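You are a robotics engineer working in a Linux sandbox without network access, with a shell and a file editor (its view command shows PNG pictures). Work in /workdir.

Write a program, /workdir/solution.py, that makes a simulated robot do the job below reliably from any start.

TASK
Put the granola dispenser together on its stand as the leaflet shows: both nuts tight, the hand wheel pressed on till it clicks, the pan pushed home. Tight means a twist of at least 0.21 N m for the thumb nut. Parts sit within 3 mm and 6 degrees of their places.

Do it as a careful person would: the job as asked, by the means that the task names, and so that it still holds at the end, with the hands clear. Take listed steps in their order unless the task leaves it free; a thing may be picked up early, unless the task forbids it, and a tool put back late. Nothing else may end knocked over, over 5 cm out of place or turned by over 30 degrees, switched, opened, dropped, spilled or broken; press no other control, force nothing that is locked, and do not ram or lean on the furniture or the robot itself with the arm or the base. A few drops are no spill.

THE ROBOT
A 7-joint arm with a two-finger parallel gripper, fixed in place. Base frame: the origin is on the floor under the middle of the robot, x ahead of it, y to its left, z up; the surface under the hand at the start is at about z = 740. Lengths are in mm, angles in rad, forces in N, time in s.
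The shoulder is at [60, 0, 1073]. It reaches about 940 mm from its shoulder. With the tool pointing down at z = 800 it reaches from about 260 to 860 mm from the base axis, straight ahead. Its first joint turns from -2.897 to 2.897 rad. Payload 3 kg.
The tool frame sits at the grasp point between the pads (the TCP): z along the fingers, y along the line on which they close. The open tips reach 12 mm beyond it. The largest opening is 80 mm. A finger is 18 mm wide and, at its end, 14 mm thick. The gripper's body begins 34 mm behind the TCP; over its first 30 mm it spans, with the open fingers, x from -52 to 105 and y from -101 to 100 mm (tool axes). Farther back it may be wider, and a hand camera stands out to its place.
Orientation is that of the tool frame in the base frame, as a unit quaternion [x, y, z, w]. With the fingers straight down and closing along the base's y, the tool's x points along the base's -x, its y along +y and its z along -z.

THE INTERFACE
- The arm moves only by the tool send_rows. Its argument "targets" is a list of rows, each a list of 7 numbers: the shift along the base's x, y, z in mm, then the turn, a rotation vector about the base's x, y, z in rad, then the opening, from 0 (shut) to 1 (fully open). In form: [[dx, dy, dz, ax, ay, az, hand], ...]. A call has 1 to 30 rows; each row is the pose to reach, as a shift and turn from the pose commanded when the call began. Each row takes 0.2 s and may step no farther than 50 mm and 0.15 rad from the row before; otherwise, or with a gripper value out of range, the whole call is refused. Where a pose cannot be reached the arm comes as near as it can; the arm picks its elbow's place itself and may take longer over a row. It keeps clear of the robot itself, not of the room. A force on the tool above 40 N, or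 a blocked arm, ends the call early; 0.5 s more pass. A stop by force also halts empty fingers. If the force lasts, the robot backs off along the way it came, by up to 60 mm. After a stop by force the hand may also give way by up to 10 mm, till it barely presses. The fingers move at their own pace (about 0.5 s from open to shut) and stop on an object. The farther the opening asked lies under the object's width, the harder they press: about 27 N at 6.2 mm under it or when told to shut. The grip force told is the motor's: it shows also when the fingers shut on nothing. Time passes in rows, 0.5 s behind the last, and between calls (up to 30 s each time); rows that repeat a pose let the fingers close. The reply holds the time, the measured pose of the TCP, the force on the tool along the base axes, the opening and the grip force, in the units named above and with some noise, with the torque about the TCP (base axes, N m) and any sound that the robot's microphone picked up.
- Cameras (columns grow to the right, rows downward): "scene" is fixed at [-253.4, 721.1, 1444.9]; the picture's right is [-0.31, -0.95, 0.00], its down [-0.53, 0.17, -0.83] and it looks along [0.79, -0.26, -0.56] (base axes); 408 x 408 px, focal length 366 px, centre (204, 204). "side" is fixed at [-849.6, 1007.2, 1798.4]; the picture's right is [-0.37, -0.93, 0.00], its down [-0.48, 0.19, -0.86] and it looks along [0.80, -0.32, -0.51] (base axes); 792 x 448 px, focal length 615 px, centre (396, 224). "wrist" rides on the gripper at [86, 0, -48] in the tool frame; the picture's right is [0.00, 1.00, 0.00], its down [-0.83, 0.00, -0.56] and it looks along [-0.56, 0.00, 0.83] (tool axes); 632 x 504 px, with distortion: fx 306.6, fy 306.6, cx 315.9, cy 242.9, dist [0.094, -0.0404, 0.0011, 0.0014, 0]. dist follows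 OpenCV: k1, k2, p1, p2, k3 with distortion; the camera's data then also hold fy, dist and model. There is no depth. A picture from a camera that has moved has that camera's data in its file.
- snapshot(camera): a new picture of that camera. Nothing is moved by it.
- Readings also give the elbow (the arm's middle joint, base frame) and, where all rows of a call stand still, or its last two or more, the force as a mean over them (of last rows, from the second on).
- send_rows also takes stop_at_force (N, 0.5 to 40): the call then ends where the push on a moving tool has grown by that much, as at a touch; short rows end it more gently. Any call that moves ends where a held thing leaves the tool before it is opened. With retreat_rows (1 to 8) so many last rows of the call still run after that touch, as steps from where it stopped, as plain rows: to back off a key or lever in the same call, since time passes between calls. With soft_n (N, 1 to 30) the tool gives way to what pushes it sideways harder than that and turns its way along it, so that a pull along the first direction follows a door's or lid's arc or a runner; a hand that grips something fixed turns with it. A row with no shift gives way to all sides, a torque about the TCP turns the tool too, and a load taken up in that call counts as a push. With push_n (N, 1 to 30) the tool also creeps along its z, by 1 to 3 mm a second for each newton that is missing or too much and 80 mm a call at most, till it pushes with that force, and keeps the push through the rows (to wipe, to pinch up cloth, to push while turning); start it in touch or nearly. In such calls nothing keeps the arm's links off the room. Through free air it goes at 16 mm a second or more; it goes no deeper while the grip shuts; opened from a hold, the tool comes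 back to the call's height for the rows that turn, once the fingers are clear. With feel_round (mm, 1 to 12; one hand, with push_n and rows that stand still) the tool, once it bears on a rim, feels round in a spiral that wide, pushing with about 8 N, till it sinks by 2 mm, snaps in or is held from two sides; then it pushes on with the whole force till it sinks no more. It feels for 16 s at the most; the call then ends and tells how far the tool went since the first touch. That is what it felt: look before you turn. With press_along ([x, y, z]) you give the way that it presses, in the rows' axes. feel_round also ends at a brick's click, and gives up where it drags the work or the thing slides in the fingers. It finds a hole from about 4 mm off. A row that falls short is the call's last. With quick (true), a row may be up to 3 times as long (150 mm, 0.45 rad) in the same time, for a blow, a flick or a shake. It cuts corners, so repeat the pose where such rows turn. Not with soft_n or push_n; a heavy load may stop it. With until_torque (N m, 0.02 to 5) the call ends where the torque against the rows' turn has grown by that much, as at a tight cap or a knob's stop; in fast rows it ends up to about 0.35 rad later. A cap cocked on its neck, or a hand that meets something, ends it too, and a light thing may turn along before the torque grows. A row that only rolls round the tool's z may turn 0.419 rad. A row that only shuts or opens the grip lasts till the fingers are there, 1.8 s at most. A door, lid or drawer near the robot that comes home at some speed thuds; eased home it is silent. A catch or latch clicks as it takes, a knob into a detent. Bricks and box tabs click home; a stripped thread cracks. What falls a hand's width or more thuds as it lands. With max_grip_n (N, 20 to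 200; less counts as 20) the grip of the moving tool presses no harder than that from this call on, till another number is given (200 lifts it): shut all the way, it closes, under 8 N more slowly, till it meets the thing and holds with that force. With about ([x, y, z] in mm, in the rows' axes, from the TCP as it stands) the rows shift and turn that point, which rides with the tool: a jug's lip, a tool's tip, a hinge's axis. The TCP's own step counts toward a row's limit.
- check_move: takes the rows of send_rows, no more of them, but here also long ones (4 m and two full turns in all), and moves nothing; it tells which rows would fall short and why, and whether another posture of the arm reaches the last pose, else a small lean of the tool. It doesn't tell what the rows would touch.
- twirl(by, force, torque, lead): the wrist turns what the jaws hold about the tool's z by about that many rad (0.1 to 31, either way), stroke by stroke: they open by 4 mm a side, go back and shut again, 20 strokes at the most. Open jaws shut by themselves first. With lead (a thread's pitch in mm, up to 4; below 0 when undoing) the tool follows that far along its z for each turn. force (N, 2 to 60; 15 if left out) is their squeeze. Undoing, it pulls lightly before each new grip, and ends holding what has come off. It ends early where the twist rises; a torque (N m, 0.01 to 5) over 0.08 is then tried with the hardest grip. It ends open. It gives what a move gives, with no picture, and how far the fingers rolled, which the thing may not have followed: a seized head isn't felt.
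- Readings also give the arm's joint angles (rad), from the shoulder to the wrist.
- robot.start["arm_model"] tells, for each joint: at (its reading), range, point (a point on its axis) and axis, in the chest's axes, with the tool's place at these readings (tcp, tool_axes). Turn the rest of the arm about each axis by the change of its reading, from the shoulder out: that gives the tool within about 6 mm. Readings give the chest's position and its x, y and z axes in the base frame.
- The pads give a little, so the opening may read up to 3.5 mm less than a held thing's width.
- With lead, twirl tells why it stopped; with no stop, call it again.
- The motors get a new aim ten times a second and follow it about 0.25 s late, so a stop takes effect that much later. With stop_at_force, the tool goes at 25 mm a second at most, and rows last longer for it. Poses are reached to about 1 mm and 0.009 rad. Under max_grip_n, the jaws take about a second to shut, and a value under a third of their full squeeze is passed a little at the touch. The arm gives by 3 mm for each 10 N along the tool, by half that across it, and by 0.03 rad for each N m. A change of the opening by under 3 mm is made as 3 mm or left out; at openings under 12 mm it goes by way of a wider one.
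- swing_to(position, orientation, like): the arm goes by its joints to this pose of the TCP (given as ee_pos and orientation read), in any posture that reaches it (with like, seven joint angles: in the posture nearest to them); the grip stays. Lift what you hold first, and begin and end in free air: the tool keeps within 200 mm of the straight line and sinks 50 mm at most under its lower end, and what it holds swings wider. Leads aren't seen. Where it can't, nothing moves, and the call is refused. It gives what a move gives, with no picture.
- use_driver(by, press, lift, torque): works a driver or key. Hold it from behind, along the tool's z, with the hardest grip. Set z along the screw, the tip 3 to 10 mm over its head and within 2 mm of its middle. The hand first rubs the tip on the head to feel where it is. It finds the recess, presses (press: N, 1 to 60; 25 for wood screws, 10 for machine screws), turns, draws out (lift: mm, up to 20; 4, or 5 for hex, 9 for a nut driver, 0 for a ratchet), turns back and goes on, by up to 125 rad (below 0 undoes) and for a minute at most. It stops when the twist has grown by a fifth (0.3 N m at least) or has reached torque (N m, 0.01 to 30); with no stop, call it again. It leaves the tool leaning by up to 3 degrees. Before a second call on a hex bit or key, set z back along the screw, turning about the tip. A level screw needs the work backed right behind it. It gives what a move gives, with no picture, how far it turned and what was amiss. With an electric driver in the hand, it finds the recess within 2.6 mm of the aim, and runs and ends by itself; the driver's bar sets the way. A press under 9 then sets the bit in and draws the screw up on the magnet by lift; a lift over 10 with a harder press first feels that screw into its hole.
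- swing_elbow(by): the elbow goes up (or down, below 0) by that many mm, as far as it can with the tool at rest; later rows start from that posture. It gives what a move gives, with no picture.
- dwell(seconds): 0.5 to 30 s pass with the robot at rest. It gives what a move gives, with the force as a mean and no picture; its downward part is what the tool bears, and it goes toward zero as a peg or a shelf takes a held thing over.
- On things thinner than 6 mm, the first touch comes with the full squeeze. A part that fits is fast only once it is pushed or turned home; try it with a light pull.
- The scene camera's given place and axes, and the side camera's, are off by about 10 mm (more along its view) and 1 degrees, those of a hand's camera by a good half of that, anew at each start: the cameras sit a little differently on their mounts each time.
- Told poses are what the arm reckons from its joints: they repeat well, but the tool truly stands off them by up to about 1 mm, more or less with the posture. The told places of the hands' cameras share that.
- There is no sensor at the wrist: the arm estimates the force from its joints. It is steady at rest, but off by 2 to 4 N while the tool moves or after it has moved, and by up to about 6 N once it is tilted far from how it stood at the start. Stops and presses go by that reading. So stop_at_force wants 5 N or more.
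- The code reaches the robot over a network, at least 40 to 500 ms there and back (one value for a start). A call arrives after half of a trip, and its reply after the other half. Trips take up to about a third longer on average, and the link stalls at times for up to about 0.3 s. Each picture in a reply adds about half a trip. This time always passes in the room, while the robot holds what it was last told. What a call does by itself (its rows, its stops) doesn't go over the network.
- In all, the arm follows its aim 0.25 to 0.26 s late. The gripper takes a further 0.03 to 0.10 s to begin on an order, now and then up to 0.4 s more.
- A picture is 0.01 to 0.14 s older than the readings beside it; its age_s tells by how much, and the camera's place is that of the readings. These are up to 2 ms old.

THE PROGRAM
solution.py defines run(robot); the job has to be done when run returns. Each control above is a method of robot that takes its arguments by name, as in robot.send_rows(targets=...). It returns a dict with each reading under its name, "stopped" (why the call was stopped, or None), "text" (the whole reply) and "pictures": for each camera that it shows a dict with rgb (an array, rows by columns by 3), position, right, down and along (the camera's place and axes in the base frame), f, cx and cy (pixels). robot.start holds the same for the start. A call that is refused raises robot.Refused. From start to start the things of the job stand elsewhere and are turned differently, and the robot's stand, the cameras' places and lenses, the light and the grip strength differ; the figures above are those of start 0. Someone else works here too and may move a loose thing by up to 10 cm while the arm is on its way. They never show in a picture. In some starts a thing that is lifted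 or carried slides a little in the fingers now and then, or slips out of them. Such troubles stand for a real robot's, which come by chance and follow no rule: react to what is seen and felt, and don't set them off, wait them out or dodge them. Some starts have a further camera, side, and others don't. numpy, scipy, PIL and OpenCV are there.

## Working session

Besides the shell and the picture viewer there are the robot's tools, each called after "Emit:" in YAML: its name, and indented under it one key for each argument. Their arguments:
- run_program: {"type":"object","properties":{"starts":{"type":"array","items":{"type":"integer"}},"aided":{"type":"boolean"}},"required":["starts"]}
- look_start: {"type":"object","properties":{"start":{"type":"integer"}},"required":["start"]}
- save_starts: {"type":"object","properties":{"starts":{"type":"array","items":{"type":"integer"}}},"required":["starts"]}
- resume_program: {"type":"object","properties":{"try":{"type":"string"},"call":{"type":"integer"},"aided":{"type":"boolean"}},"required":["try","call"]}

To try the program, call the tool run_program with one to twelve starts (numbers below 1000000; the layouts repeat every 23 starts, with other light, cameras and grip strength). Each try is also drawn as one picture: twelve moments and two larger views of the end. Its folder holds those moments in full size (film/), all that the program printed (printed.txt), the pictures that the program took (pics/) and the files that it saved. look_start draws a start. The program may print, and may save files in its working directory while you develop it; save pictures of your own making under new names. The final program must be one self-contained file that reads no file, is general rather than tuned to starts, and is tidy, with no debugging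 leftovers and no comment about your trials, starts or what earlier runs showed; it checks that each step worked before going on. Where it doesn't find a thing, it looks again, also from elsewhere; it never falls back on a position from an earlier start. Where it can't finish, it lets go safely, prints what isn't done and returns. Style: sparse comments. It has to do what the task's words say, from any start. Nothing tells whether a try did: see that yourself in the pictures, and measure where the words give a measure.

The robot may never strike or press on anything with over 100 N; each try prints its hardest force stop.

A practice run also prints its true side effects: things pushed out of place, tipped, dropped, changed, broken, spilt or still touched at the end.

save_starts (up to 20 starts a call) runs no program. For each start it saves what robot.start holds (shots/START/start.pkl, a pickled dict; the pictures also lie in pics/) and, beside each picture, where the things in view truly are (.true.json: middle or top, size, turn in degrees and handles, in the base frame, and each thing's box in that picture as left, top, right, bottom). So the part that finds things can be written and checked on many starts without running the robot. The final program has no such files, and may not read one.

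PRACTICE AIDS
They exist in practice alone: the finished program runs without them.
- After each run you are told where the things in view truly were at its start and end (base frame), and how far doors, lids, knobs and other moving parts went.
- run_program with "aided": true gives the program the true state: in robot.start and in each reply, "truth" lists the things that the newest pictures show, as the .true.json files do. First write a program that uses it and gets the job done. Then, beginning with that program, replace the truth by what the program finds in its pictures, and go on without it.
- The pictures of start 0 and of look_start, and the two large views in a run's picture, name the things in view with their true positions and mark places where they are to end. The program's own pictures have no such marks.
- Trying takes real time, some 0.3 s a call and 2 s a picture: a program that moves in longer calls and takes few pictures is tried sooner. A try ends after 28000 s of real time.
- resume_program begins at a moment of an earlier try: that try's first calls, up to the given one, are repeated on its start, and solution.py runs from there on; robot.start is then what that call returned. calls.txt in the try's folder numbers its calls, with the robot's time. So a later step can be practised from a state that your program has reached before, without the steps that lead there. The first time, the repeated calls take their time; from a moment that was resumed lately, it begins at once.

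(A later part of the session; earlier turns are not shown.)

```bash
cd /workdir; cat src/d_view.py src/e_fit.py
```

```text
# ---------------------------------------------------------------- pictures

def camera_pose(picture):
    T = shift(*picture['position'])
    u, _, v = np.linalg.svd(np.array([picture['right'], picture['down'], picture['along']], float).T)
    T[:3, :3] = u @ v
    return T


class View:
    """A picture of the hand camera, with the poses of the camera and the tool."""

    def __init__(self, picture, tool_pose, camera, opening):
        self.rgb, self.tool, self.camera, self.opening = picture['rgb'], tool_pose, camera, opening
        self.image = self.rgb.astype(np.float32)
        self.focal = np.array([picture['f'], picture.get('fy', picture['f'])])
        self.centre = np.array([picture['cx'], picture['cy']])
        self.dist = np.array(picture.get('dist', np.zeros(5)), float)

    def place_camera(self, camera):
        self.camera = camera
        self.__dict__.pop('fingers', None)

    def project(self, points):
        """Pixels of points given in the camera's frame."""
        z = np.maximum(points[..., 2], 1.0)
        x, y = np.clip(points[..., 0] / z, -1.4, 1.4), np.clip(points[..., 1] / z, -1.2, 1.2)
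        k1, k2, p1, p2, k3 = self.dist
        r2 = x * x + y * y
        radial = 1 + r2 * (k1 + r2 * (k2 + r2 * k3))
        uv = np.stack([x * radial + 2 * p1 * x * y + p2 * (r2 + 2 * x * x),
                       y * radial + p1 * (r2 + 2 * y * y) + 2 * p2 * x * y], -1)
        return uv * self.focal + self.centre - 0.5

    def inside(self, uv, margin=6):
        return np.all((uv > margin) & (uv < np.array(self.rgb.shape[1::-1]) - 1 - margin), -1)

    def normals(self, points, tangents):
        uv = self.project(points)
        along = unit(self.project(points + 0.2 * tangents) - uv)
        return uv, np.stack([-along[..., 1], along[..., 0]], -1)

    @cached_property
    def fingers(self):
        """The pixels that the fingers cover."""
        mask = np.zeros(self.rgb.shape[:2], np.uint8)
        for box in finger_solids(self.opening):
            corners = np.array(list(product(*zip(box.lo, box.hi))))
            uv = self.project(apply(inv(self.camera) @ self.tool @ box.frame, corners))
            cv2.fillConvexPoly(mask, cv2.convexHull(np.round(uv).astype(np.int32)), 1)
        return cv2.dilate(mask, np.ones((5, 5))) > 0

    @cached_property
    def edge_maps(self):
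        """How near each pixel lies to an edge, for eight directions of the edge's normal."""
        log = cv2.GaussianBlur(np.log(self.image + 50), (0, 0), 0.9)
        gx, gy = (cv2.Sobel(log, cv2.CV_32F, k, 1 - k) for k in (1, 0))
        maps = []
        for a in np.arange(8) * np.pi / 8:
            across = np.linalg.norm(gx * np.cos(a) + gy * np.sin(a), axis=2)
            along = np.linalg.norm(gy * np.cos(a) - gx * np.sin(a), axis=2)
            edge = np.clip((across - 1.5 * along - 0.06) / 0.3, 0, 1).astype(np.float32)
            maps.append(cv2.GaussianBlur(cv2.dilate(edge, np.ones((3, 3))), (0, 0), 1.3))
        return np.array(maps)

    def find_edges(self, uv, normal, reach):
        """Offset along each normal to the likeliest edge, and that edge's strength."""
        s = np.arange(-reach - 3, reach + 3.1, 0.5)
        along = np.c_[normal[:, 1], -normal[:, 0]]
        profile = 0
        for k in (-1.5, 0, 1.5):
            at = ((uv + k * along)[:, None] + s[:, None] * normal[:, None]).astype(np.float32)
            profile = profile + cv2.remap(self.image, at[..., 0], at[..., 1], cv2.INTER_CUBIC,
                                          borderMode=cv2.BORDER_REPLICATE) / 3
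        slope = ndimage.gaussian_filter1d(profile, 1.3, axis=1, order=1, mode='nearest') * 2
        g = np.linalg.norm(slope, axis=2) / (profile.mean((1, 2))[:, None] + 60) * 160
        peak = (g[:, 1:-1] >= g[:, :-2]) & (g[:, 1:-1] > g[:, 2:]) & (np.abs(s[1:-1]) <= reach)
        merit = peak * np.minimum(g[:, 1:-1], 12 + 0.2 * g[:, 1:-1]) * np.exp(-(s[1:-1] / reach) ** 2 * 1.5)
        i, rows = merit.argmax(1) + 1, np.arange(len(uv))
        a, b, c = g[rows, i - 1], g[rows, i], g[rows, i + 1]
        offset = s[i] + 0.25 * np.clip((a - c) / np.minimum(a - 2 * b + c, -1e-6), -1, 1)
        return offset, np.where(merit.max(1) > 0, b, 0)


# ---------------------------------------------------------------- fitting shapes to pictures

ON_TABLE = np.array([8, 8, 0.3, 0.002, 0.002, 0.15])
IN_HAND = np.array([1.5, 1.5, 1.5, 0.02, 0.02, 0.02])
SEATED = np.array([1, 1, 1, 0.02, 0.02, 0.02])
FIXED = np.array([0.4, 0.4, 0.25, 0.0005, 0.0005, 0.002])


def outline(solids, pose, view, camera, others, step):
    """The visible edges of a thing: their points, pixels and normals in the picture."""
    to_camera = inv(camera) @ pose
    points, tangents = visible_edges(solids, inv(to_camera)[:3, 3], step, [(s, inv(pose) @ T) for s, T in others])
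    uv, normal = view.normals(apply(to_camera, points), tangents @ to_camera[:3, :3].T)
    seen = view.inside(uv) & (apply(to_camera, points)[:, 2] > 20)
    seen[seen] = ~view.fingers[tuple(np.round(uv[seen]).astype(int).T[::-1])]
    return points[seen], uv[seen], normal[seen]


def fit(solids, guess, views, spread, others=(), reaches=(6, 4, 2.5, 2), step=3.0, play=None):
    """The pose that lays a thing's edges on those in the pictures, and the share of them that is found there.

    spread is the doubt about the guess, in the thing's frame. With play, the doubt about the camera's
    mount, the views' cameras are corrected as well.
    """
    weight = 1 / np.r_[spread, np.full(6, 1e-6) if play is None else play] ** 2
    state, cameras = np.zeros(12), [view.camera for view in views]
    for reach in reaches:
        pose, rows = guess @ nudge(state[:6]), []
        for view, camera in zip(views, cameras):
            camera = camera @ nudge(state[6:])
            points, uv, normal = outline(solids, pose, view, camera, others, step)
            if len(points) < 4:
                continue
            to_camera = inv(camera) @ pose
            seen = apply(to_camera, points)
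            slope = np.stack([np.sum((view.project(seen + 0.01 * e) - uv) * normal, 1) for e in (X, Y, Z)], 1) * 100
            own = slope @ to_camera[:3, :3]
            rows.append(np.c_[own, np.cross(points, own), -slope, -np.cross(seen, slope),
                              np.transpose(view.find_edges(uv, normal, reach))])
        if not rows:
            return guess, 0.0
        rows = np.vstack(rows)
        coarse = np.maximum(1, 0.28 * np.linalg.norm(rows[:, :3], axis=1))
        J, offset, strength = rows[:, :12] / coarse[:, None], rows[:, 12] / coarse, rows[:, 13]
        change = np.zeros(12)
        for _ in range(8):
            w = np.clip((strength - 1.5) / 6, 0, 1) / (1 + ((offset - J @ change) / (reach / 4)) ** 2)
            change = np.linalg.solve(J.T @ (J * w[:, None]) + np.diag(weight), J.T @ (w * offset) - weight * state)
        state += change
    if play is not None:
        for view in views:
            view.place_camera(view.camera @ nudge(state[6:]))
    found = (np.abs(offset - J @ change) < 0.9) & (strength > 2.5)
    return guess @ nudge(state[:6]), found.sum() / (len(found) + 6)
```

```bash
cd /workdir; cat src/e_seek.py
```

```text
# ---------------------------------------------------------------- finding things

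# Log red/green, log blue/green and log brightness against the table's: means, then spreads.
COLOURS = {
    'table': (0, 0, 0, 0.035, 0.045, 0.45), 'red': (1.15, 0.1, -1.25, 0.42, 0.18, 0.9),
    'yellow': (0.28, -0.76, -0.15, 0.11, 0.25, 0.65), 'wood': (0.26, -0.05, -0.3, 0.075, 0.11, 0.55),
    'green': (-0.45, -0.26, -0.8, 0.12, 0.13, 0.9), 'white': (0.08, 0.16, 0.05, 0.055, 0.075, 0.6),
    'black': (0.07, 0.2, -1.55, 0.09, 0.1, 0.42), 'orange': (0.55, -0.38, -0.6, 0.13, 0.18, 0.8),
    'steel': (0.04, 0.2, -0.4, 0.07, 0.1, 1.1), 'grey': (0.03, 0.22, -0.72, 0.055, 0.065, 0.42),
    'clear': (-0.01, 0.1, -0.27, 0.08, 0.1, 0.45),
}

# The patch by which a thing is spotted: colour, height and radius.
MARKS = {
    'stand': ('grey', 40, 70), 'spout': ('steel', 35, 22), 'housing': ('white', 28, 42), 'paddle': ('red', 25, 20),
    'cover': ('white', 22, 38), 'nut': ('steel', 13, 12), 'wheel': ('black', 20, 16), 'collar': ('green', 20, 26),
    'drainer': ('wood', 18, 36), 'lid': ('black', 11, 45), 'block': ('yellow', 26, 20), 'pan': ('steel', 5, 40),
}


def tints(rgb):
    log = np.log(rgb + 4) - 0.35 * np.log(275 - rgb)
    return np.stack([log[..., 0] - log[..., 1], log[..., 2] - log[..., 1], log[..., 1]], -1)


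def likeness(tint, colour):
    mean, spread = np.split(np.array(COLOURS[colour]), 2)
    return np.exp(-0.5 * np.sum(((tint - mean) / spread) ** 2, -1))


def pixels(view, points):
    uv = view.project(apply(inv(view.camera), points))
    u, v = np.clip(np.round(uv).astype(int), 0, np.array(view.rgb.shape[1::-1]) - 1).T
    return u.T, v.T, view.inside(uv, 2)


def unhidden(view, points, others):
    eye = view.camera[:3, 3]
    u, v, seen = pixels(view, points)
    seen &= ~view.fingers[v, u]
    seen[seen] = cast(others, eye, unit(points[seen] - eye))[0] > np.linalg.norm(points[seen] - eye, axis=1)
    return seen


def colour_marks(solids, pose, view, others, table, offsets=np.zeros((1, 3))):
    """For points on a thing, shifted by each offset: how far the picture has their colour and not the table's."""
    corners = np.vstack([apply(s.frame, [s.lo, s.hi]) for s in solids if not s.drawn])
    aims = apply(pose, np.random.default_rng(0).uniform(corners.min(0), corners.max(0), (200, 3)))
    eye = view.camera[:3, 3]
    rays = unit(aims - eye)
    depth, _, colour = cast([(solids, pose)], eye, rays)
    points, colour = eye + rays[depth < np.inf] * depth[depth < np.inf, None], colour[depth < np.inf]
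    seen = unhidden(view, points, others)
    u, v, _ = pixels(view, points[seen] + offsets[:, None])
    tint, marks = tints(view.image[v, u]) - table.tint, [np.zeros((len(offsets), 3))]
    for name in set(colour[seen]):
        own = tint[:, colour[seen] == name]
        like = likeness(own, name)
        marks.append(like / (like + 0.05 + (name != 'clear') * likeness(own, 'table')))
    return np.hstack(marks)


def judge(solids, guess, views, others, table, spread=ON_TABLE, **options):
    """Fits a thing, and marks the fit from 0 to 1 by edges and colours."""
    pose, share = fit(solids, guess, views, spread, others, **options)
    colours = np.hstack([colour_marks(solids, pose, view, others, table) for view in views]).mean()
    return pose, share * min(1, colours / 0.55)


class Tabletop:
    """The table's tint in the hand camera, and its outline."""

    def __init__(self, views):
        self.tint = np.median(np.vstack([tints(view.image[:250:4, ::4]).reshape(-1, 3) for view in views]), 0)
        grid = np.mgrid[-600:1400:8, -1200:1200:8, 0:1][..., 0].transpose(1, 2, 0) + Z * TABLE
        bare = np.zeros(grid.shape[:2], bool)
        for view in views:
            u, v, seen = pixels(view, grid)
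            bare |= seen & (likeness(tints(cv2.blur(view.image, (5, 5))[v, u]) - self.tint, 'table') > 0.08)
        labels, _ = ndimage.label(ndimage.binary_opening(bare, iterations=3))
        largest = labels == np.bincount(labels[labels > 0]).argmax()
        self.sides = ConvexHull(grid[largest][:, :2]).equations

    def margin(self, points):
        return -np.max(points[..., :2] @ self.sides[:, :2].T + self.sides[:, 2], -1)


def spots(kind, views, others, table, centre, radius, count):
    """The places on the table with most of a thing's colour, each with the view that shows it best."""
    colour, height, size = MARKS[kind]
    step = max(4, size / 5)
    span = np.arange(-radius, radius + step, step)
    grid = np.stack(np.meshgrid(span + centre[0], span + centre[1], [TABLE + height]), -1)[:, :, 0]
    points, votes, weights = grid.reshape(-1, 3), [], []
    for view in views:
        u, v, seen = pixels(view, points)
        eye = view.camera[:3, 3]
        ground = eye + (points - eye) * (eye[2] - TABLE) / (eye[2] - TABLE - height)
        seen[seen] = table.margin(ground[seen]) > 12
        seen[seen] = unhidden(view, ground[seen], others)
        tint = tints(view.image[v, u]) - table.tint
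        like = likeness(tint, colour)
        vote = like / (like + 0.15 + likeness(tint, 'table')) * seen
        inner, outer, share = (ndimage.gaussian_filter(a.reshape(grid.shape[:2]), k * size / step, mode='constant')
                               for a, k in ((vote, 0.55), (vote, 1.6), (seen * 1.0, 0.7)))
        votes.append(inner - 0.8 * outer)
        weights.append(share ** 3 / np.linalg.norm(grid - view.camera[:3, 3], axis=2))
    score, found = np.max(votes, 0), []
    while len(found) < count and score.max() > 0.03:
        p = np.unravel_index(score.argmax(), score.shape)
        found.append((np.r_[grid[p][:2], TABLE], views[np.argmax([w[p] for w in weights])]))
        score[np.linalg.norm(grid - grid[p], axis=2) < size + 10] = 0
    return found


def lattice(span, pitch, u=X, v=Y):
    line = np.linspace(-span, span, 2 * int(span / pitch) + 1)
    return (line[:, None, None] * u + line[:, None] * v).reshape(-1, 3)


def ranked(solids, view, others, table, poses, offsets, step):
    """The poses, each at its best offset, by how well their edges and colours meet the picture's."""
    found = []
    for pose in poses:
        points, _, normal = outline(solids, pose, view, view.camera, others, step)
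        u, v, seen = pixels(view, apply(pose, points) + offsets[:, None])
        way = np.round(np.arctan2(normal[:, 1], normal[:, 0]) / np.pi * 8).astype(int) % 8
        score = (view.edge_maps[way, v, u] * seen).sum(1) / (seen.sum(1) + 8)
        score += colour_marks(solids, pose, view, others, table, offsets).mean(1)
        found.append((score.max(), shift(*offsets[score.argmax()]) @ pose))
    return [pose for _, pose in sorted(found, key=lambda f: -f[0])]


def rough_poses(solids, view, others, table, spot, span, yaws):
    poses = [level(*spot, yaw) for yaw in yaws]
    return ranked(solids, view, others, table, poses, lattice(span, max(2.5, span / 9)), max(4, span / 5))


def seek_in_hand(solids, view, others, table, in_hand):
    """How a part lies in the fingers, where it may have slid or pivoted, and the share of its edges found."""
    def refined(guess):
        return fit(solids, guess, [view], IN_HAND, others, (10, 6, 4, 3, 2), 1.5)

    fits = [refined(view.tool @ in_hand)]
    if fits[0][1] < 0.7:
        poses = [view.tool @ turn(Y * a) @ in_hand for a in np.arange(-0.5, 0.51, 0.025)]
        offsets = lattice(12, 0.9, view.tool[:3, 0], view.tool[:3, 2])
        fits += map(refined, ranked(solids, view, others, table, poses, offsets, 3)[:5])
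    pose, share = max(fits, key=lambda f: f[1] + 0.05 * (f is fits[0]) - 0.5 * gap(f[0], view.tool @ in_hand)[1])
    return inv(view.tool) @ pose, share


def seek_edge_on(view, table, in_hand):
    """How the tag lies in the fingers. Held by its faces it shows little but its ends, so its colour is used."""
    plain, tint = copy(view), tints(cv2.blur(view.image, (3, 3))) - table.tint
    plain.image = np.dstack([np.clip(tint[..., 0] - tint[..., 1], 0.25, 0.9).astype(np.float32) * 300] * 3)
    pose, spread = view.tool @ in_hand, np.array([2, 0.5, 5, 0.005, 0.005, 0.01])
    for picture, reaches in ((plain, (30, 15, 6)), (view, (6, 4, 2.5))):
        pose, share = fit(SOLIDS['tag'], pose, [picture], spread, reaches=reaches, step=1.0)
    return inv(view.tool) @ pose, share


def seek(kind, views, others, table, centre, radius, yaws=None, count=7):
    """The best upright pose of a thing within radius of centre, and a mark from 0 to 1 for it."""
    solids, size = SOUGHT.get(kind, SOLIDS[kind]), MARKS[kind][2]
    if yaws is None:
        yaws = [0] if kind in ROUND else np.arange(0, 2 * np.pi / REPEATS.get(kind, 1), min(0.2, 5.5 / size))
    best, best_mark = None, 0.0
    for spot, view in spots(kind, views, others, table, centre, radius, count):
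        for guess in rough_poses(solids, view, others, table, spot, 0.7 * size + 6, yaws)[:3]:
            pose, mark = judge(solids, guess, views, others, table, step=max(3, size / 14))
            if mark > best_mark:
                best, best_mark = pose, mark
        if best_mark > 0.72:
            break
    return best, best_mark


def seek_leaflet(views, stand, table):
    """The leaflet's board is an obstacle behind the work: white inside its border, and not outside."""
    board = SOLIDS['leaflet'][0]
    half, along, up = board.hi[0], np.linspace(-1, 1, 17), np.linspace(15, 120, 4)
    inner, outer = (apply(board.frame, [(half * a, 0, -k) for a in along]
                          + [(side * (half + k), 0, h) for side in (-1, 1) for h in up]) for k in (-7, 7))
    offsets = np.mgrid[-500:500:10, 60:400:7, 0:1].reshape(3, -1).T
    whites = [cv2.blur(likeness(tints(view.image) - table.tint, 'white'), (3, 3)) for view in views]
    found = []
    for yaw in np.arange(-0.4, 0.41, 0.04):
        contrast, seen = 0, 1e-6
        for view, white in zip(views, whites):
            (u, v, a), (s, t, b) = (pixels(view, apply(stand, apply(turn(Z * yaw), p) + offsets[:, None]))
                                    for p in (inner, outer))
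            clear = a & b & ~view.fingers[v, u] & ~view.fingers[t, s]
            contrast, seen = contrast + (white[v, u] - white[t, s]) * clear, seen + clear
        score = np.mean(contrast / seen, 1)
        found.append((score.max(), stand @ level(*offsets[score.argmax()], yaw)))
    return fit(SOLIDS['leaflet'], max(found, key=lambda f: f[0])[1], views, ON_TABLE, step=8, reaches=(8, 5, 3))
```

```bash
cd /workdir; cat src/f_arm.py src/g_move.py src/h_cell.py
```

```text
# ---------------------------------------------------------------- the arm's geometry

def tool(point, heading, tilt=0.0):
    """A tool pose: the hand camera looks along the heading and the fingers lean that way by tilt."""
    return shift(*point) @ turn(Z * heading) @ turn(Y * (np.pi - tilt))


def back(T, distance):
    return T @ shift(z=-distance)


def raised(T, height):
    return shift(z=height) @ T


def skin(xs, ys, zs, r, step=11):
    """Balls of radius r that line a box."""
    axes = [np.linspace(a + r, b - r, max(2, int((b - a - 2 * r) / step + 1.8))) for a, b in (xs, ys, zs)]
    grid = np.stack(np.meshgrid(*axes, indexing='ij'), -1)
    shell = np.ones(grid.shape[:3], bool)
    shell[1:-1, 1:-1, 1:-1] = False
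    return np.c_[grid[shell], np.full(shell.sum(), r)]


def hand_balls():
    camera = skin(both(13), both(13), (-28, 0), 4)
    camera[:, :3] = apply(shift(86, 0, -48) @ turn(Y * -0.596), camera[:, :3])
    balls = [skin(both(21), both(102), (-64, -34), 6), skin(both(27), both(100), (-100, -64), 12, 18),
             skin((-52, -20), both(19), (-88, -36), 5), camera]
    balls.append([(x, 0, -92 + (x - 25) * 0.42, 9) for x in range(30, 90, 10)])
    balls.append([(30 * np.cos(a), 30 * np.sin(a), -112, 15) for a in np.arange(12) * np.pi / 6])
    balls.append([(0, 0, z, 46) for z in range(-140, -240, -22)] + [(0, -62, -120, 28), (0, 60, -100, 15)])
    return np.vstack(balls)


def finger_balls(opening):
    balls = [(x, opening / 2 + y, z, 3) for x in (-6, 0, 6) for y in (3, 11) for z in (9, 3, -3)]
    balls += [(x, opening / 2 + y, z, 5) for x in (-5.5, 5.5) for y, z in ((13, -11), (16, -19), (20, -27))]
    balls = np.array(balls, float)
    return np.vstack([balls, balls * [1, -1, 1, 1]])


def body_balls(solids):
    points = edge_points(solids, Z * 1e4, 10)[0]
    return np.c_[points, np.ones(len(points))]


def placed(T, balls):
    return np.c_[apply(T, balls[:, :3]), balls[:, 3]]


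HAND = hand_balls()


class Kinematics:
    def __init__(self, start):
        model = start['arm_model']
        chest = shift(*start['chest position'])
        chest[:3, :3] = np.array(start['chest axes']).T
        self.zero = np.array(model['at'])
        self.low, self.high = np.array(model['range']).T + [[0.04], [-0.04]]
        self.points, self.axes = apply(chest, model['point']), unit(model['axis']) @ chest[:3, :3].T
        self.home = shift(*model['tcp'])
        self.home[:3, :3] = Rotation.from_matrix(np.array(model['tool_axes']).T).as_matrix()
        self.home = chest @ self.home
        self.shoulder = self.points[0]

    def forward(self, q):
        """The tool's pose, and each joint's point and axis."""
        T, points, axes = np.eye(4), np.empty((7, 3)), np.empty((7, 3))
        for i in range(7):
            points[i], axes[i] = T[:3, :3] @ self.points[i] + T[:3, 3], T[:3, :3] @ self.axes[i]
            step = turn(self.axes[i] * (q[i] - self.zero[i]))
            step[:3, 3] = self.points[i] - step[:3, :3] @ self.points[i]
            T = T @ step
        return T @ self.home, points, axes

    def azimuth(self, point):
        return np.arctan2(point[1] - self.shoulder[1], point[0] - self.shoulder[0])

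    def around(self, azimuth, radius, z):
        return np.array([self.shoulder[0] + radius * np.cos(azimuth), self.shoulder[1] + radius * np.sin(azimuth), z])

    def stretch(self, T):
        """The least distance from shoulder to wrist for this tool pose."""
        flange = T[:3, 3] - 207 * T[:3, 2] - self.shoulder
        along = flange @ T[:3, 2]
        return np.hypot(along, np.linalg.norm(flange - along * T[:3, 2]) - 88)

    def within_reach(self, T, limit=700):
        inward = -unit(np.r_[T[:2, 3] - self.shoulder[:2], 0])
        for _ in range(12):
            T = shift(*inward * max(0, self.stretch(T) - limit)) @ T
        return T

    def solve(self, T, seed=None):
        """Joint angles for a pose, elbow up unless a seed is given; None if there are none."""
        if self.stretch(T) > 718:
            return None
        if seed is None:
            azimuth = self.azimuth(T[:3, 3] - 207 * T[:3, 2])
            roll = wrap(azimuth - np.arctan2(-T[0, 1], T[1, 1]) + 0.785) - 0.785
            seed = np.array([azimuth, 0.4, 0, 1.8, 0, 0.9, roll])
        q = np.array(seed, float)
        for _ in range(80):
            now, points, axes = self.forward(q)
            error = np.r_[(T[:3, 3] - now[:3, 3]) / 300, cv2.Rodrigues(T[:3, :3] @ now[:3, :3].T)[0][:, 0]]
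            if np.abs(error).max() < 5e-4:
                return q
            J = np.vstack([np.cross(axes, now[:3, 3] - points).T / 300, axes.T]) * [1, 1, 0.25, 1, 1, 1, 1]
            step = J.T @ np.linalg.solve(J @ J.T + 2e-4 * np.eye(6), error) * [1, 1, 0.25, 1, 1, 1, 1]
            q = np.clip(q + step / max(1, np.abs(step).max() / 0.3), self.low, self.high)
        return None

    def balls(self, q, on_tool):
        T, points, axes = self.forward(q)
        wrist, elbow, flange = points[4], points[3], T[:3, 3] - 207 * T[:3, 2]
        links = [wrist, (wrist + flange) / 2] + [wrist + k * (elbow - wrist) for k in (0.6, 0.75, 0.9, 1)]
        links += [wrist + 72 * axes[5] + k * (elbow - wrist) for k in (0, 0.15, 0.3, 0.45)]
        return np.vstack([placed(T, on_tool), np.c_[links, np.full(len(links), 58)]])


def clearance(balls, things, limit=60.0, floor=TABLE):
    """The least distance from the balls to the floor and to the (solids, pose) pairs."""
    least = min(limit, (balls[:, 2] - balls[:, 3]).min() - floor)
    low = balls[balls[:, 2] - balls[:, 3] < TABLE + 340 + limit]
    for solids, T in things:
        close = low[np.linalg.norm(low[:, :2] - T[:2, 3], axis=1) < 360]
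        for solid in solids:
            if solid.drawn or not len(close):
                continue
            local = apply(inv(T @ solid.frame), close[:, :3])
            near = np.maximum(solid.lo - local, local - solid.hi).max(1) - close[:, 3] < least
            if near.any():
                least = min(least, (solid.distance(local[near]) - close[near, 3]).min())
    return least


# ---------------------------------------------------------------- moving

class Failed(Exception):
    """A step that didn't work."""


class Slipped(Failed):
    """The held part has left the fingers."""


def blend(A, B, k):
    T = turn(rotvec(B @ inv(A)) * k) @ A
    T[:3, 3] = A[:3, 3] + (B[:3, 3] - A[:3, 3]) * k
    return T


def paced(poses, step, swing):
    """Resamples a run of poses into rows that speed up and slow down gently."""
    lengths = [max(d / step, a / swing) for d, a in map(gap, poses[:-1], poses[1:])]
    marks = np.r_[0, np.cumsum(np.maximum(lengths, 1e-6))]
    ramp = 3 if step > 8 else 1
    n = int(marks[-1] + ramp) if marks[-1] > 1 / ramp else 1
    speed = np.minimum(1, (np.minimum(np.arange(n), np.arange(n)[::-1]) + 1) / ramp)
    rows = []
    for s in np.cumsum(speed) / speed.sum() * marks[-1]:
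        i = min(np.searchsorted(marks, s), len(poses) - 1)
        rows.append(blend(poses[i - 1], poses[i], (s - marks[i - 1]) / (marks[i] - marks[i - 1])))
    return rows


class Arm:
    """Keeps the measured pose, the commanded one (aim), and the hand camera's told and true mounts."""

    def __init__(self, robot):
        self.robot, self.kin, self.grip, self.clicked = robot, Kinematics(robot.start), 1.0, False
        self.note(robot.start)
        self.told_mount = self.mount = inv(self.pose) @ camera_pose(robot.start['pictures']['wrist'])

    def note(self, reply):
        self.reply = reply
        self.pose = shift(*reply['ee_pos'])
        self.pose[:3, :3] = Rotation.from_quat(reply['orientation']).as_matrix()
        self.aim = self.pose
        self.joints, self.opening = np.array(reply['joint angles']), reply['opening']
        self.force, self.twist = np.array(reply['contact_force']), reply['wrist_torque'][2]
        self.clicked |= 'snap' in reply['text'] or 'click' in reply['text']
        if 'left the tool' in (reply.get('stopped') or ''):
            raise Slipped('it slipped out of the fingers')
        return reply

    def send(self, poses, **options):
        """Runs through the poses; False if the arm was stopped or fell short."""
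        for first in range(0, len(poses), 30):
            part = poses[first:first + 30]
            rows = [[*map(float, T[:3, 3] - self.aim[:3, 3]), *map(float, rotvec(T @ inv(self.aim))), self.grip]
                    for T in part]
            reply = self.note(self.robot.send_rows(targets=rows, **options))
            distance, angle = gap(self.pose, part[-1])
            if reply['stopped'] or ('out of reach' in reply['text'] and distance > 3):
                return False
            if np.linalg.norm(self.force) > 4 and 'push_n' not in options:
                self.aim = part[-1]
            elif distance < 1.6 and angle < 0.02:
                self.aim = blend(part[-1], self.pose, 0.25)
        return True

    def line(self, T, step=20.0, **options):
        return self.send(paced([self.aim, T], step, min(0.1, step / 80)), **options)

    def set_opening(self, opening, **options):
        self.grip = float(np.clip(opening / 80, 0, 1))
        self.send([self.aim] * 3, **options)

    def roll(self, opening, start, angle, **options):
        """Sets the opening, goes to the start and turns about the tool's z."""
        self.grip = opening / 80
        steps = np.linspace(0, angle, int(abs(angle) / 0.37) + 2)
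        return self.send([self.aim] + [start @ turn(Z * a) for a in steps], **options)

    def take_posture(self, joints):
        try:
            self.note(self.robot.swing_to(position=self.aim[:3, 3].tolist(), like=joints.tolist(),
                                          orientation=Rotation.from_matrix(self.aim[:3, :3]).as_quat().tolist()))
        except self.robot.Refused:
            pass

    def snapshot(self):
        picture = self.robot.snapshot(camera='wrist')['pictures']['wrist']
        self.pose = camera_pose(picture) @ inv(self.told_mount)
        return View(picture, self.pose, self.pose @ self.mount, self.opening)


# ---------------------------------------------------------------- the work place

JOINT_WEIGHTS = np.array([1, 1, 1, 1, 0.5, 0.5, 0.2])


def kind(name):
    return name.split()[-1]


def turns(name):
    """The turns about its axis that leave a part as it was."""
    return [turn(Z * a) for a in np.arange(24 if kind(name) in ROUND else 1) * np.pi / 12]


class Cell:
    """What stands where, and the arm's ways between it."""

    def __init__(self, robot):
        self.arm = Arm(robot)
        self.kin = self.arm.kin
        self.poses, self.mounted = {}, {}
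        self.held = self.in_hand = self.table = None

    def things(self, *without):
        poses = {**self.poses, **{name: self.poses['stand'] @ T for name, T in self.mounted.items()}}
        return [(SOLIDS[kind(name)], T) for name, T in poses.items() if name not in without]

    def on_tool(self):
        balls = [HAND, finger_balls(self.arm.opening)]
        if self.held:
            balls.append(placed(self.in_hand, body_balls(SOLIDS[kind(self.held)])))
        return np.vstack(balls)

    def routes(self, start, goal):
        def hub(T, radius, z):
            azimuth = self.kin.azimuth(T[:3, 3])
            return shift(*self.kin.around(azimuth, radius, z) - T[:3, 3]) @ T

        def above(T, z):
            return self.kin.within_reach(raised(T, max(0, z - T[2, 3])))

        def exits(T):
            return T, raised(T, 60), back(T, 60), shift(*140 * unit(T[:3, 0] * [1, 1, 0])) @ T

        yield []
        top = max(start[2, 3], goal[2, 3])
        for z in top + np.array([0, 40, 90, 150, 230]):
            yield from ([above(start, z)], [above(goal, z)], [above(start, z), above(goal, z)])
            for a, b in product(exits(start), exits(goal)):
                yield [a, hub(a, 500, max(z, TABLE + 180)), hub(b, 500, max(z, TABLE + 180)), b]
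                yield [a, above(a, z), above(b, z), b]

    def plan(self, goal, margin):
        start, on_tool, things = self.arm.aim, self.on_tool(), self.things()
        first, last = self.kin.solve(start), self.kin.solve(goal)
        if first is None or abs(first[6] - self.arm.joints[6]) > 2:
            first = self.kin.solve(start, self.arm.joints)
        if first is None or last is None:
            return None
        ends = [(self.kin.forward(q)[0], clearance(self.kin.balls(q, on_tool), things)) for q in (first, last)]

        def is_clear(q):
            T = self.kin.forward(q)[0]
            need = min(margin, *(room - 2 + 0.15 * gap(T, end)[0] for end, room in ends))
            return clearance(self.kin.balls(q, on_tool), things, margin + 1) >= need

        @cache
        def leg(a, b):
            path = list(np.linspace(a, b, int(np.abs(np.subtract(b, a) * JOINT_WEIGHTS).max() / 0.03) + 2)[1:])
            return path if all(map(is_clear, path[::-5] + path)) else None

        for vias in self.routes(start, goal):
            stops = [first, *(self.kin.solve(T) for T in vias if T is not start and T is not goal), last]
            if all(q is not None for q in stops):
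                legs = list(zip(map(tuple, stops), map(tuple, stops[1:])))
                if all(leg(a, b) for a, b in legs):
                    return [q for a, b in legs for q in leg(a, b)]
        return None

    def travel(self, goal):
        """Goes to a pose by a way that keeps clear of everything known."""
        path = self.plan(goal, 30) or self.plan(goal, 14) or self.plan(goal, 6)
        if not path:
            raise Failed('no free way')
        poses = [self.arm.aim] + [self.kin.forward(q)[0] for q in path[:-1]] + [goal]
        self.move(paced(poses, 30 if self.held else 40, 0.12))
        if np.abs(self.arm.joints - path[-1]).max() > 0.4:
            self.arm.take_posture(path[-1])

    def move(self, poses):
        if not self.arm.send(poses):
            raise Failed(f"the arm was stopped ({self.arm.reply['stopped'] or 'out of reach'})")

    def line(self, T, step=20.0):
        self.move(paced([self.arm.aim, T], step, min(0.1, step / 80)))

    def viewpoint(self, point, swing, tilt, distance):
        """The tool pose that aims the camera at a point."""
        T = tool(np.zeros(3), self.kin.azimuth(point) + swing, tilt)
        return self.kin.within_reach(shift(*point - apply(T @ self.arm.mount, Z * distance)) @ T)

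    def look_from(self, T):
        self.travel(T)
        return self.arm.snapshot()

    def overview(self, azimuth, radius=500):
        return [self.look_from(tool(self.kin.around(a, radius, TABLE + 370), a, 0.0))
                for a in azimuth + np.array([-0.42, 0, 0.42])]

    def find_stand(self):
        scene = self.arm.robot.start['pictures']['scene']
        eye, along = np.array(scene['position']), np.array(scene['along'])
        first = self.kin.azimuth(eye + along * (TABLE - eye[2]) / along[2])
        for azimuth in first + np.array([0, 0.15, -0.8, 0.8]):
            views = self.overview(azimuth)
            self.table = Tabletop(views)
            for view in views[1], views[0], views[2]:
                ahead = self.kin.azimuth(view.tool[:3, 3])
                pose, mark = seek('stand', [view], [], self.table, self.kin.around(ahead, 700, 0), 280,
                                  yaws=ahead - np.pi / 2 + np.arange(-0.8, 0.81, 0.08), count=4)
                if mark > 0.5:
                    self.poses['stand'] = pose
                    return views
        raise Failed('the stand was not found')

    def remount(self, mount, views):
        self.arm.mount = mount
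        for view in views:
            view.place_camera(view.tool @ mount)

    def calibrate(self, views):
        """Fits the stand together with the hand camera's mount; gives the share of edges in the worst view."""
        solids, stand, rows, shifts = SOLIDS['stand'], self.poses['stand'], [np.eye(5) * 0.1], [np.zeros(5)]
        for view in views:
            guess = rough_poses(solids, view, [], self.table, stand[:3, 3], 27, [yaw_of(stand)])[0]
            pose, share = fit(solids, guess, [view], ON_TABLE, step=5)
            ray = pose[:3, 3] + 60 * Z - view.camera[:3, 3]
            along_ray = np.c_[np.eye(2), -ray[:2] / ray[2]]
            rows.append(share ** 2 * np.c_[np.eye(2), -along_ray @ view.tool[:3, :3]])
            shifts.append(share ** 2 * (pose - stand)[:2, 3])
        error = np.linalg.lstsq(np.vstack(rows), np.concatenate(shifts), rcond=None)[0]
        self.remount(shift(*error[2:]) @ self.arm.mount, views)
        stand = fit(solids, level(*stand[:2, 3] + error[:2], TABLE, yaw_of(stand)), views, ON_TABLE * [1, 1, 0.05, 1, 1, 1],
                    reaches=(12, 9, 6, 4, 3, 2, 2), play=np.array([6, 6, 6, 0.012, 0.012, 0.012]))[0]
        self.remount(inv(views[0].tool) @ views[0].camera, views)
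        self.poses['stand'] = stand
        return [fit(solids, stand, [view], FIXED / 100, reaches=[2])[1] for view in views]

    def survey(self):
        views = self.find_stand()
        self.poses['leaflet'] = seek_leaflet(views, self.poses['stand'], self.table)[0]
        middle = apply(self.poses['stand'], Z * 90)
        close = [self.look_from(self.viewpoint(middle, *way))
                 for way in ((2.7, -0.5, 290), (1.3, -0.2, 290), (0, 0.25, 300), (-1.4, -0.2, 290))]
        if not any(min(self.calibrate(views + close)[3:]) > 0.6 for _ in range(3)):
            raise Failed('the stand was not seen well')
        for name in ('paddle', 'tag', 'collar', 'hopper', 'lid', 'cover', 'housing', 'pan', 'spout', 'wheel',
                     'left nut', 'right nut'):
            self.search(name, views, self.poses['stand'][:3, 3], 520)

    def search(self, name, views, centre, radius):
        """Notes where a loose part stands in the views; False if it isn't seen."""
        holder = HOLDERS.get(name)
        pose, mark = seek(holder or kind(name), views, self.things(name, holder), self.table, centre, radius)
        if mark < 0.45:
            return False
        if REPEATS.get(holder or name) == 2 and pose[:3, 1] @ self.poses['stand'][:3, 1] < 0:
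            pose = pose @ turn(Z * np.pi)
        if holder:
            self.poses[holder], pose = pose, raised(pose, PERCH[name])
        self.poses[name] = pose
        return True
```

```bash
cd /workdir; cat src/i_grips.py src/j_plan.py src/k_hand.py src/l_job.py
```

```text
# ---------------------------------------------------------------- grips and seats

class Grip:
    """A tool pose in a part's frame, the part's width there, and the pose and opening with which to come."""

    def __init__(self, pose, width, opening, cost):
        self.pose = self.entry = pose
        self.width, self.opening, self.cost = width, min(opening, 80), cost

    def askew(self, vector, cost):
        """The same grip entered askew: the part turns into it as the fingers shut."""
        grip = Grip(self.pose, self.width, self.opening, self.cost + cost)
        grip.entry = shift(*self.pose[:3, 3]) @ turn(vector) @ shift(*-self.pose[:3, 3]) @ self.pose
        return grip


def pinches(point, headings, tilts, width, floor, cost=0.0):
    """Grips at each heading and tilt, raised so that the fingers' corners stay above the floor."""
    grips = []
    for heading, tilt, room in product(headings, np.radians(tilts), (8, 4)):
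        z = max(point[2], floor + 12 * np.cos(tilt) + 8.7 * abs(np.sin(tilt)))
        grips.append(Grip(tool((*point[:2], z), heading, tilt), width, width + 2 * room,
                          cost + 2.3 * abs(tilt) + (8 - room) / 4))
    return grips


LENGTHWISE, CROSSWISE = (0, np.pi), (np.pi / 2, -np.pi / 2)
SLIGHT, STEEP = (0, 10, -10, 20, -20), (0, 10, 20, 25, 30, 35, -10, -20, -30, -35, -40, -45, -50, -55)

GRIPS = {
    'spout': pinches((0, 0, 40), [0], SLIGHT, 48, 28.5),
    'housing': pinches((0, 0, 29), LENGTHWISE, SLIGHT, 58, 2),
    'paddle': pinches((0, 0, 44), CROSSWISE, SLIGHT, 25.6, 31) + pinches((0, 0, 42), LENGTHWISE, [0], 47.4, 30, 1),
    'cover': pinches((0, 0, 28), LENGTHWISE, SLIGHT, 58, 2),
    'nut': pinches((0, 0, 15), [0], [0], 28, 2),
    'wheel': pinches((0, 0, 18), [0], (-40, -45), 36.6, 2.5),
    'collar': pinches((0, 0, 26), [0], SLIGHT, 57, 15),
    'hopper': pinches((0, 51, 96), [0], STEEP, 4, 0) + pinches((0, -51, 96), [0], STEEP, 4, 0),
    'lid': pinches((0, 0, 28), [0], STEEP, 21.8, 16.5),
    'tag': pinches((-16, 0, 37), [0], (5, 10, 15, 20, 30), 4, 20)
    + pinches((-16, 0, 37), [np.pi], (-10, -20, -30, -40), 4, 20),
    'pan': pinches((0, -64, 0), [np.pi / 2], (15, 20), 26, 2),
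}
GRIPS['tag'] += [grip.askew(X * a, 30 * a) for grip in GRIPS['tag'][::2] for a in np.radians((5, 10, 16, 22, 27))]

# Holds by which a thing that can't be taken where it stands is slid over the table.
DRAWS = {name: pinches((0, 0, z), headings, STEEP, width, 2.5) for name, z, headings, width in (
    ('spout', 18, [0], 37), ('housing', 18, LENGTHWISE, 58), ('cover', 16, LENGTHWISE, 58), ('nut', 14, [0], 28),
    ('wheel', 17, [0], 36.6), ('collar', 20, [0], 57), ('paddle', 24, CROSSWISE, 46.4))}
DRAWS['lid'] = GRIPS['lid']
DRAWS['pan'] = [grip for y, width in ((-58.5, 22), (48.8, 2.5))
                for grip in pinches((0, y, 0), LENGTHWISE, STEEP, width, 3.5)]
DRAWS['block'] = pinches((0, 0, 14), CROSSWISE, STEEP + (5, 15, -15), 70, 2)[::2]
DRAWS['block'] += [grip.askew(Z * 0.17, 1.5) for grip in DRAWS['block']]

AXLE = 152.0
SEATS = {
    'spout': shift(z=87.3), 'housing': shift(z=115), 'paddle': shift(z=AXLE - PADDLE_AXIS),
    'cover': shift(z=159), 'left nut': shift(-STUD_X, 0, 167.2), 'right nut': shift(STUD_X, 0, 167.2),
    'wheel': shift(0, -35, AXLE) @ turn(X * np.pi / 2), 'collar': shift(z=185.3), 'hopper': shift(z=188),
    'lid': shift(z=292.2), 'pan': shift(0, 4, BASE_TOP), 'tag': shift(SLOT_X, SLOT_Y, 12),
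}

# How far from its seat a part begins to go in.
ENTRY = {'spout': 27, 'housing': 68, 'paddle': 28, 'cover': 24, 'nut': 16, 'wheel': 17, 'collar': 14, 'hopper': 21,
         'lid': 8, 'pan': 6.5, 'tag': 11.5}

# The force with which a part that sits tight is pressed home.
PUSH = {'wheel': 30, 'collar': 28, 'hopper': 15, 'lid': 25, 'tag': 15}


# ---------------------------------------------------------------- choosing grips

class Planner(Cell):
    def pose_cost(self, T, opening, things, way=None):
        """How awkward a tool pose is, with the last stretch of its way in; inf if it can't be taken."""
        q = self.kin.solve(T)
        if q is None:
            return np.inf
        body, tips, fingers = 20, 3, finger_balls(opening)
        for distance in (0, 12, 30, 55):
            at = back(T, distance) if way is None else shift(*way * distance) @ T
            joints = self.kin.solve(at, q)
            if joints is None:
                return np.inf
            body = clearance(self.kin.balls(joints, HAND), things, body)
            tips = clearance(placed(at, fingers), things, tips)
            if body < 2.5 or tips < 0.5:
                return np.inf
        stretch = max(0, self.kin.stretch(T) - 690) / 16
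        stop = max(0, 0.3 - min((q - self.kin.low).min(), (self.kin.high - q).min())) * 8
        return 12 / body + (3 - tips) * 0.5 + stretch ** 2 + stop + 0.15 * abs(q[6])

    def best_turn(self, name, pose, grip_pose, opening, things, way=None):
        """The cheapest of a part's equal poses for this grip, with its cost."""
        things = things + [(SOLIDS[kind(name)], pose)]
        options = [pose @ T for T in turns(name)]
        costs = [self.pose_cost(T @ grip_pose, opening, things, way) for T in options]
        return min(costs), options[int(np.argmin(costs))]

    def choose_grip(self, name, pose, target, things, limit=np.inf):
        """The cost of the grip that serves best both at the part's pose and at its target, and that grip."""
        best = limit, None, None
        for grip in sorted(GRIPS[kind(name)], key=lambda g: g.cost):
            if grip.cost + 1.2 > best[0]:
                break
            cost, turned = self.best_turn(name, pose, grip.entry, grip.opening, things)
            if cost + grip.cost < best[0]:
                cost += self.best_turn(name, target, grip.pose, grip.width + 8, self.things(name), target[:3, 2])[0]
                if cost + grip.cost < best[0]:
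                    best = cost + grip.cost, grip, turned
        return best

    def choose_draw(self, name, target):
        """A hold on a part or its block, and a slide over the table after which the part can be taken."""
        mover = HOLDERS.get(name, name)
        start, things = self.poses[mover], self.things(name, mover)
        holds = []
        for grip in DRAWS.get(kind(mover), []):
            cost, pose = self.best_turn(mover, start, grip.entry, grip.opening, self.things(mover))
            holds.append((cost + grip.cost, grip, pose))
        holds = sorted((hold for hold in holds if hold[0] < np.inf), key=lambda hold: hold[0])[:4]
        body = body_balls(SOUGHT.get(mover, SOLIDS[kind(mover)]))
        inward, best = self.kin.azimuth(start[:3, 3]) + np.pi, (np.inf, None, None, None)
        lengths, spins = ((40, 25), (0, 0.2, 0.4)) if mover != name else ((70, 110, 150, 35), (0, 0.5, -0.5))
        for spin, swerve, length in product(spins, (0, -0.5, 0.5, -1, 1), lengths):
            way = length * np.array([np.cos(inward + swerve), np.sin(inward + swerve), 0])
            slides = [shift(*start[:3, 3] + k * way) @ turn(Z * k * spin) @ shift(*-start[:3, 3])
                      for k in np.linspace(0, 1, 7)[1:]]
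            if any(clearance(placed(T @ start, body), things, 5, 0) < 4 for T in slides):
                continue
            for cost, grip, pose in holds:
                ends = pose @ grip.entry, slides[-1] @ pose @ grip.pose
                cost = max(cost, *(grip.cost + self.pose_cost(blend(*ends, k), grip.opening, things)
                                   for k in (0.33, 0.67, 1)))
                if cost < best[0]:
                    rest = things + [(SOLIDS[mover], slides[-1] @ start)] if mover != name else things
                    cost += self.choose_grip(name, slides[-1] @ self.poses[name], target, rest, best[0] - cost)[0]
                    if cost < best[0] - 0.3:
                        best = cost, grip, pose, slides[-1]
                    break
        return best


# ---------------------------------------------------------------- picking and placing

class Handler(Planner):
    def relocate(self, name):
        """Looks for a loose part again: round where it was, then over the whole table."""
        last = self.poses.pop(name, None)
        self.poses.pop(HOLDERS.get(name), None)
        if last is not None:
            spot = np.r_[last[:2, 3], TABLE]
            for swing, tilt in ((0, -0.2), (0.7, 0.0)):
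                if self.search(name, [self.look_from(self.viewpoint(spot, swing, tilt, 400))], spot, 170):
                    return
        stand = self.poses['stand'][:3, 3]
        for swing, radius in ((0.1, 500), (-0.25, 380), (0.3, 580)):
            if self.search(name, self.overview(self.kin.azimuth(stand) + swing, radius), stand, 650):
                return
        raise Failed('it was not found')

    def confirm(self, name, view):
        """Refits a loose part in a close view; False if it isn't where it was."""
        holder = HOLDERS.get(name)
        for what in (holder, name) if holder else (name,):
            guess = raised(self.poses[holder], PERCH[name]) if holder and what == name else self.poses[what]
            pose, mark = judge(SOUGHT.get(what, SOLIDS[kind(what)]), guess, [view], self.things(name, holder),
                               self.table, reaches=(12, 8, 5, 3, 2), step=2.0)
            if mark < 0.42:
                return False
            self.poses[what] = pose
        return True

    def grasp(self, name, mover, grip, turned):
        """Looks at a thing once more and shuts the fingers on it; False if it wasn't there to be held."""
        arm, turning = self.arm, inv(self.poses[mover]) @ turned
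        arm.set_opening(grip.opening)
        view = self.look_from(back(turned @ grip.entry, 60))
        if not self.confirm(name, view):
            self.relocate(name)
            return False
        T = self.poses[mover] @ turning @ grip.entry
        if gap(T, turned @ grip.entry)[0] > 8 or self.pose_cost(T, grip.opening - 1, self.things()) == np.inf:
            return False
        self.line(back(T, 55), 10)
        if arm.line(back(T, 30), 5, stop_at_force=8) and arm.line(T, 2.5, stop_at_force=7):
            arm.set_opening(0)
            if -4.5 < arm.opening - grip.width < 3 and arm.opening > 0.3:
                return True
            arm.set_opening(grip.opening)
        arm.line(back(arm.pose, 60))
        return False

    def draw(self, name, grip, turned, slide):
        """Slides a part, or the block that it stands in, to where the part can be taken."""
        mover = HOLDERS.get(name, name)
        if self.grasp(name, mover, grip, turned):
            start = self.arm.aim
            self.arm.line(raised(slide @ turned @ grip.pose, 0.7), 8)
            for what in {name, mover}:
                self.poses[what] = self.arm.pose @ inv(start @ inv(grip.entry) @ grip.pose) @ self.poses[what]
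            self.arm.set_opening(grip.opening)
            self.line(back(self.arm.aim, 60))

    def pick(self, name, target):
        for _ in range(8):
            if name not in self.poses:
                self.relocate(name)
            cost, grip, turned = self.choose_grip(name, self.poses[name], target, self.things(name))
            if cost > 6:
                other, *draw = self.choose_draw(name, target)
                if other < cost:
                    self.draw(name, *draw)
                    continue
            if grip is None:
                raise Failed('no grip within reach')
            if self.grasp(name, name, grip, turned):
                self.held, self.in_hand, self.grip = name, inv(grip.pose), grip
                del self.poses[name]
                self.line(raised(self.arm.aim, 14), 4)
                self.line(raised(self.arm.aim, 45), 15)
                return
        raise Failed('it could not be gripped')

    def assembly(self, without=None):
        return sum((moved(SOLIDS[kind(name)], T) for name, T in self.mounted.items() if name != without),
                   SOLIDS['stand'])

    def sight(self):
        """Measures, in one picture, how the part lies in the fingers and where the stand is."""
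        view = self.arm.snapshot()
        solids = SOLIDS[kind(self.held)]
        self.in_hand, share = seek_in_hand(solids, view, self.things(), self.table, self.in_hand)
        others = [(solids, view.tool @ self.in_hand)] + self.things('stand', *self.mounted)
        stand, share = fit(self.assembly(), self.poses['stand'], [view], FIXED, others, (5, 3, 2), 2.0)
        if share > 0.4:
            self.poses['stand'] = stand

    def tool_at(self, seat, height=0.0):
        """The tool pose that holds the part this high over its seat."""
        return self.poses['stand'] @ seat @ shift(z=height) @ inv(self.in_hand)

    def height_over(self, seat):
        return (inv(self.poses['stand'] @ seat) @ self.arm.pose @ self.in_hand)[2, 3]

    def turned_seat(self, seat):
        """The seat, turned as suits the held part best."""
        stand = self.poses['stand']
        cost, pose = self.best_turn(self.held, stand @ seat, inv(self.in_hand), self.grip.width + 8, self.things(),
                                    (stand @ seat)[:3, 2])
        if cost == np.inf:
            raise Failed('its place is out of reach')
        return inv(stand) @ pose

    def bring(self, seat, height):
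        """Carries the part to this height over its seat and lines it up."""
        self.travel(self.tool_at(seat, height + 25))
        self.sight()
        self.line(self.tool_at(seat, height), 8)
        self.sight()

    def lower(self, seat, entry, force=6):
        """Lowers the part into its seat, slowly where it may touch; gives the height at which it stopped."""
        self.line(self.tool_at(seat, entry + 3), 3)
        before, height = np.inf, entry + 3
        while height > 0.8 and before - height > 1:
            heights = [height]
            while heights[-1] > -3:
                heights.append(heights[-1] - (1.2 if heights[-1] > entry - 5 or heights[-1] < 6 else 2.5))
            self.arm.send([self.tool_at(seat, h) for h in heights[1:]], stop_at_force=force)
            before, height = height, self.height_over(seat)
        return height

    def feel(self, seat):
        """Feels round for the way in, and goes on there; gives the height reached."""
        way = -(self.poses['stand'] @ seat)[:3, 2]
        self.arm.send([self.arm.aim] * 2, push_n=7, feel_round=3, press_along=way.tolist())
        self.arm.aim = self.arm.pose
        return self.height_over(seat)

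    def press(self, seat, force):
        """Pushes the part on into its seat, then eases off."""
        heights = np.arange(self.height_over(seat) - 0.5, -12, -0.8)
        self.arm.send([self.tool_at(seat, h) for h in heights], stop_at_force=force)
        height = self.height_over(seat)
        self.arm.line(self.tool_at(seat, height + 0.8), 2)
        return height

    def insert(self, seat, enough):
        """Takes the held part into its seat till it stands no higher than is enough; gives that height."""
        entry = ENTRY[kind(self.held)]
        self.bring(seat, entry + 8)
        for _ in range(5):
            height = self.lower(seat, entry)
            if height > (entry - 3 if kind(self.held) in PUSH else enough):
                height = self.feel(seat)
            if enough < height < entry - 3 and kind(self.held) in PUSH:
                height = self.press(seat, PUSH[kind(self.held)])
            if height < enough:
                return height
            self.line(self.tool_at(seat, entry + 6), 6)
            self.sight()
        raise Failed('it does not go in')

    def let_go(self):
        self.held = None
        self.arm.set_opening(self.grip.width + 9)
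        self.line(back(self.arm.aim, 12), 5)
        self.line(back(self.arm.aim, 40))

    def measure(self, name, spread=SEATED):
        """Where a mounted part is seen on the stand, and the share of its edges found."""
        view, seat, solids = self.arm.snapshot(), self.mounted[name], SOLIDS[kind(name)]
        rest = self.assembly(name)
        stand, share = fit(rest, self.poses['stand'], [view], FIXED, [(solids, self.poses['stand'] @ seat)],
                           (5, 3, 2), 2.0)
        stand = stand if share > 0.4 else self.poses['stand']
        pose, share = fit(solids, stand @ seat, [view], spread, [(rest, stand)], (10, 6, 4, 3, 2), 1.5)
        return inv(stand) @ pose, share


# ---------------------------------------------------------------- the steps of the leaflet

PITCH, SWEEP, NUT_GAP, TIGHT = 1.25, 0.85, 36, 0.4
ON_STUD = np.array([0.3, 0.3, 3, 0.002, 0.002, 0.002])


class Job(Handler):
    def put(self, name, seat):
        self.pick(name, self.poses['stand'] @ seat)
        seat = self.turned_seat(seat)
        self.insert(seat, 2.0)
        self.mounted[name] = seat
        self.let_go()

    def shove(self, touch, way, travel, force):
        """Pushes with the shut fingers from the pose at which they touch; gives how far they got."""
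        arm = self.arm

        def along(distance):
            return self.poses['stand'] @ shift(*way * distance) @ touch

        self.travel(back(along(-12), 30))
        arm.set_opening(0)
        self.line(along(-12), 8)
        for limit, step in ((10, 2.5), (force, 1)):
            arm.line(along(travel + 10), step, stop_at_force=limit)
        self.line(shift(*self.poses['stand'][:3, :3] @ way * -2) @ arm.pose, 2)
        reached = (inv(self.poses['stand']) @ arm.pose - touch)[:3, 3] @ way + 2
        self.line(along(reached - 12), 5)
        self.line(back(arm.aim, 40))
        arm.set_opening(60)
        return reached

    def press_on(self, name):
        self.pick(name, self.poses['stand'] @ SEATS[name])
        seat, self.arm.clicked = self.turned_seat(SEATS[name]), False
        self.insert(seat, 3.0)
        if not self.arm.clicked:
            self.press(seat, PUSH[name])
        self.mounted[name] = seat
        self.let_go()
        if not self.arm.clicked:
            self.shove(seat @ shift(z=28) @ self.grip.pose, -seat[:3, 2], 6, 34)

    def slide_in(self, name):
        self.put(name, shift(y=-40) @ SEATS[name])
        self.shove(tool((0, -118.8, 25), np.pi / 2, 0.44), Y, 40, 28)
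        self.mounted[name] = SEATS[name]

    def tighten(self, idle):
        """One slow stroke; True if the nut stopped it, and then took the twist over the idle reading."""
        arm = self.arm
        arm.set_opening(0)
        if arm.send([arm.aim @ turn(Z * a) for a in np.linspace(0, 1.35, 28)[1:]], until_torque=0.28):
            return False
        for _ in range(7):
            arm.send([arm.aim @ turn(Z * 0.045)])
            if arm.twist - idle > TIGHT:
                return True
        return False

    def screw_on(self, name):
        arm = self.arm
        self.pick(name, self.poses['stand'] @ SEATS[name])
        seat = min((SEATS[name] @ turn(Z * a) for a in (0, np.pi)), key=lambda T: max(
            self.pose_cost(self.tool_at(T @ turn(Z * a)), NUT_GAP, self.things()) for a in (-SWEEP, 0, SWEEP)))
        height = self.insert(seat @ turn(Z * SWEEP), 11)
        self.held, self.in_hand = None, inv(self.grip.pose)

        def open_and_turn_to(angle):
            now = yaw_of(inv(self.poses['stand'] @ seat) @ arm.pose @ self.in_hand)
            arm.roll(NUT_GAP, self.tool_at(seat @ turn(Z * now), height), now - angle)

        tight, idle = False, []
        for stroke in range(45):
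            open_and_turn_to(SWEEP)
            if stroke % 5 == 0:
                self.mounted[name] = seat @ shift(z=height)
                pose, share = self.measure(name, ON_STUD)
                if share > 0.55:
                    height = max(0, (inv(seat) @ pose)[2, 3])
            if height > 0.9:
                arm.roll(0, arm.aim, 2 * SWEEP, until_torque=0.5)
                idle.append(arm.twist)
            elif tight := self.tighten(np.median(idle or [0])):
                break
            height = max(0, height - PITCH * SWEEP / np.pi)
        self.mounted[name] = seat
        open_and_turn_to(0)
        self.let_go()
        if not tight:
            raise Failed('it does not get tight')

    def mount(self, name):
        for _ in range(8):
            try:
                if kind(name) == 'nut':
                    self.screw_on(name)
                elif name == 'wheel':
                    self.press_on(name)
                elif name == 'pan':
                    self.slide_in(name)
                else:
                    self.put(name, SEATS[name])
                self.measure(name)
                return
            except Slipped:
                self.poses[name], self.held = self.arm.pose @ self.in_hand, None
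                self.relocate(name)
        raise Failed('it keeps slipping')
```

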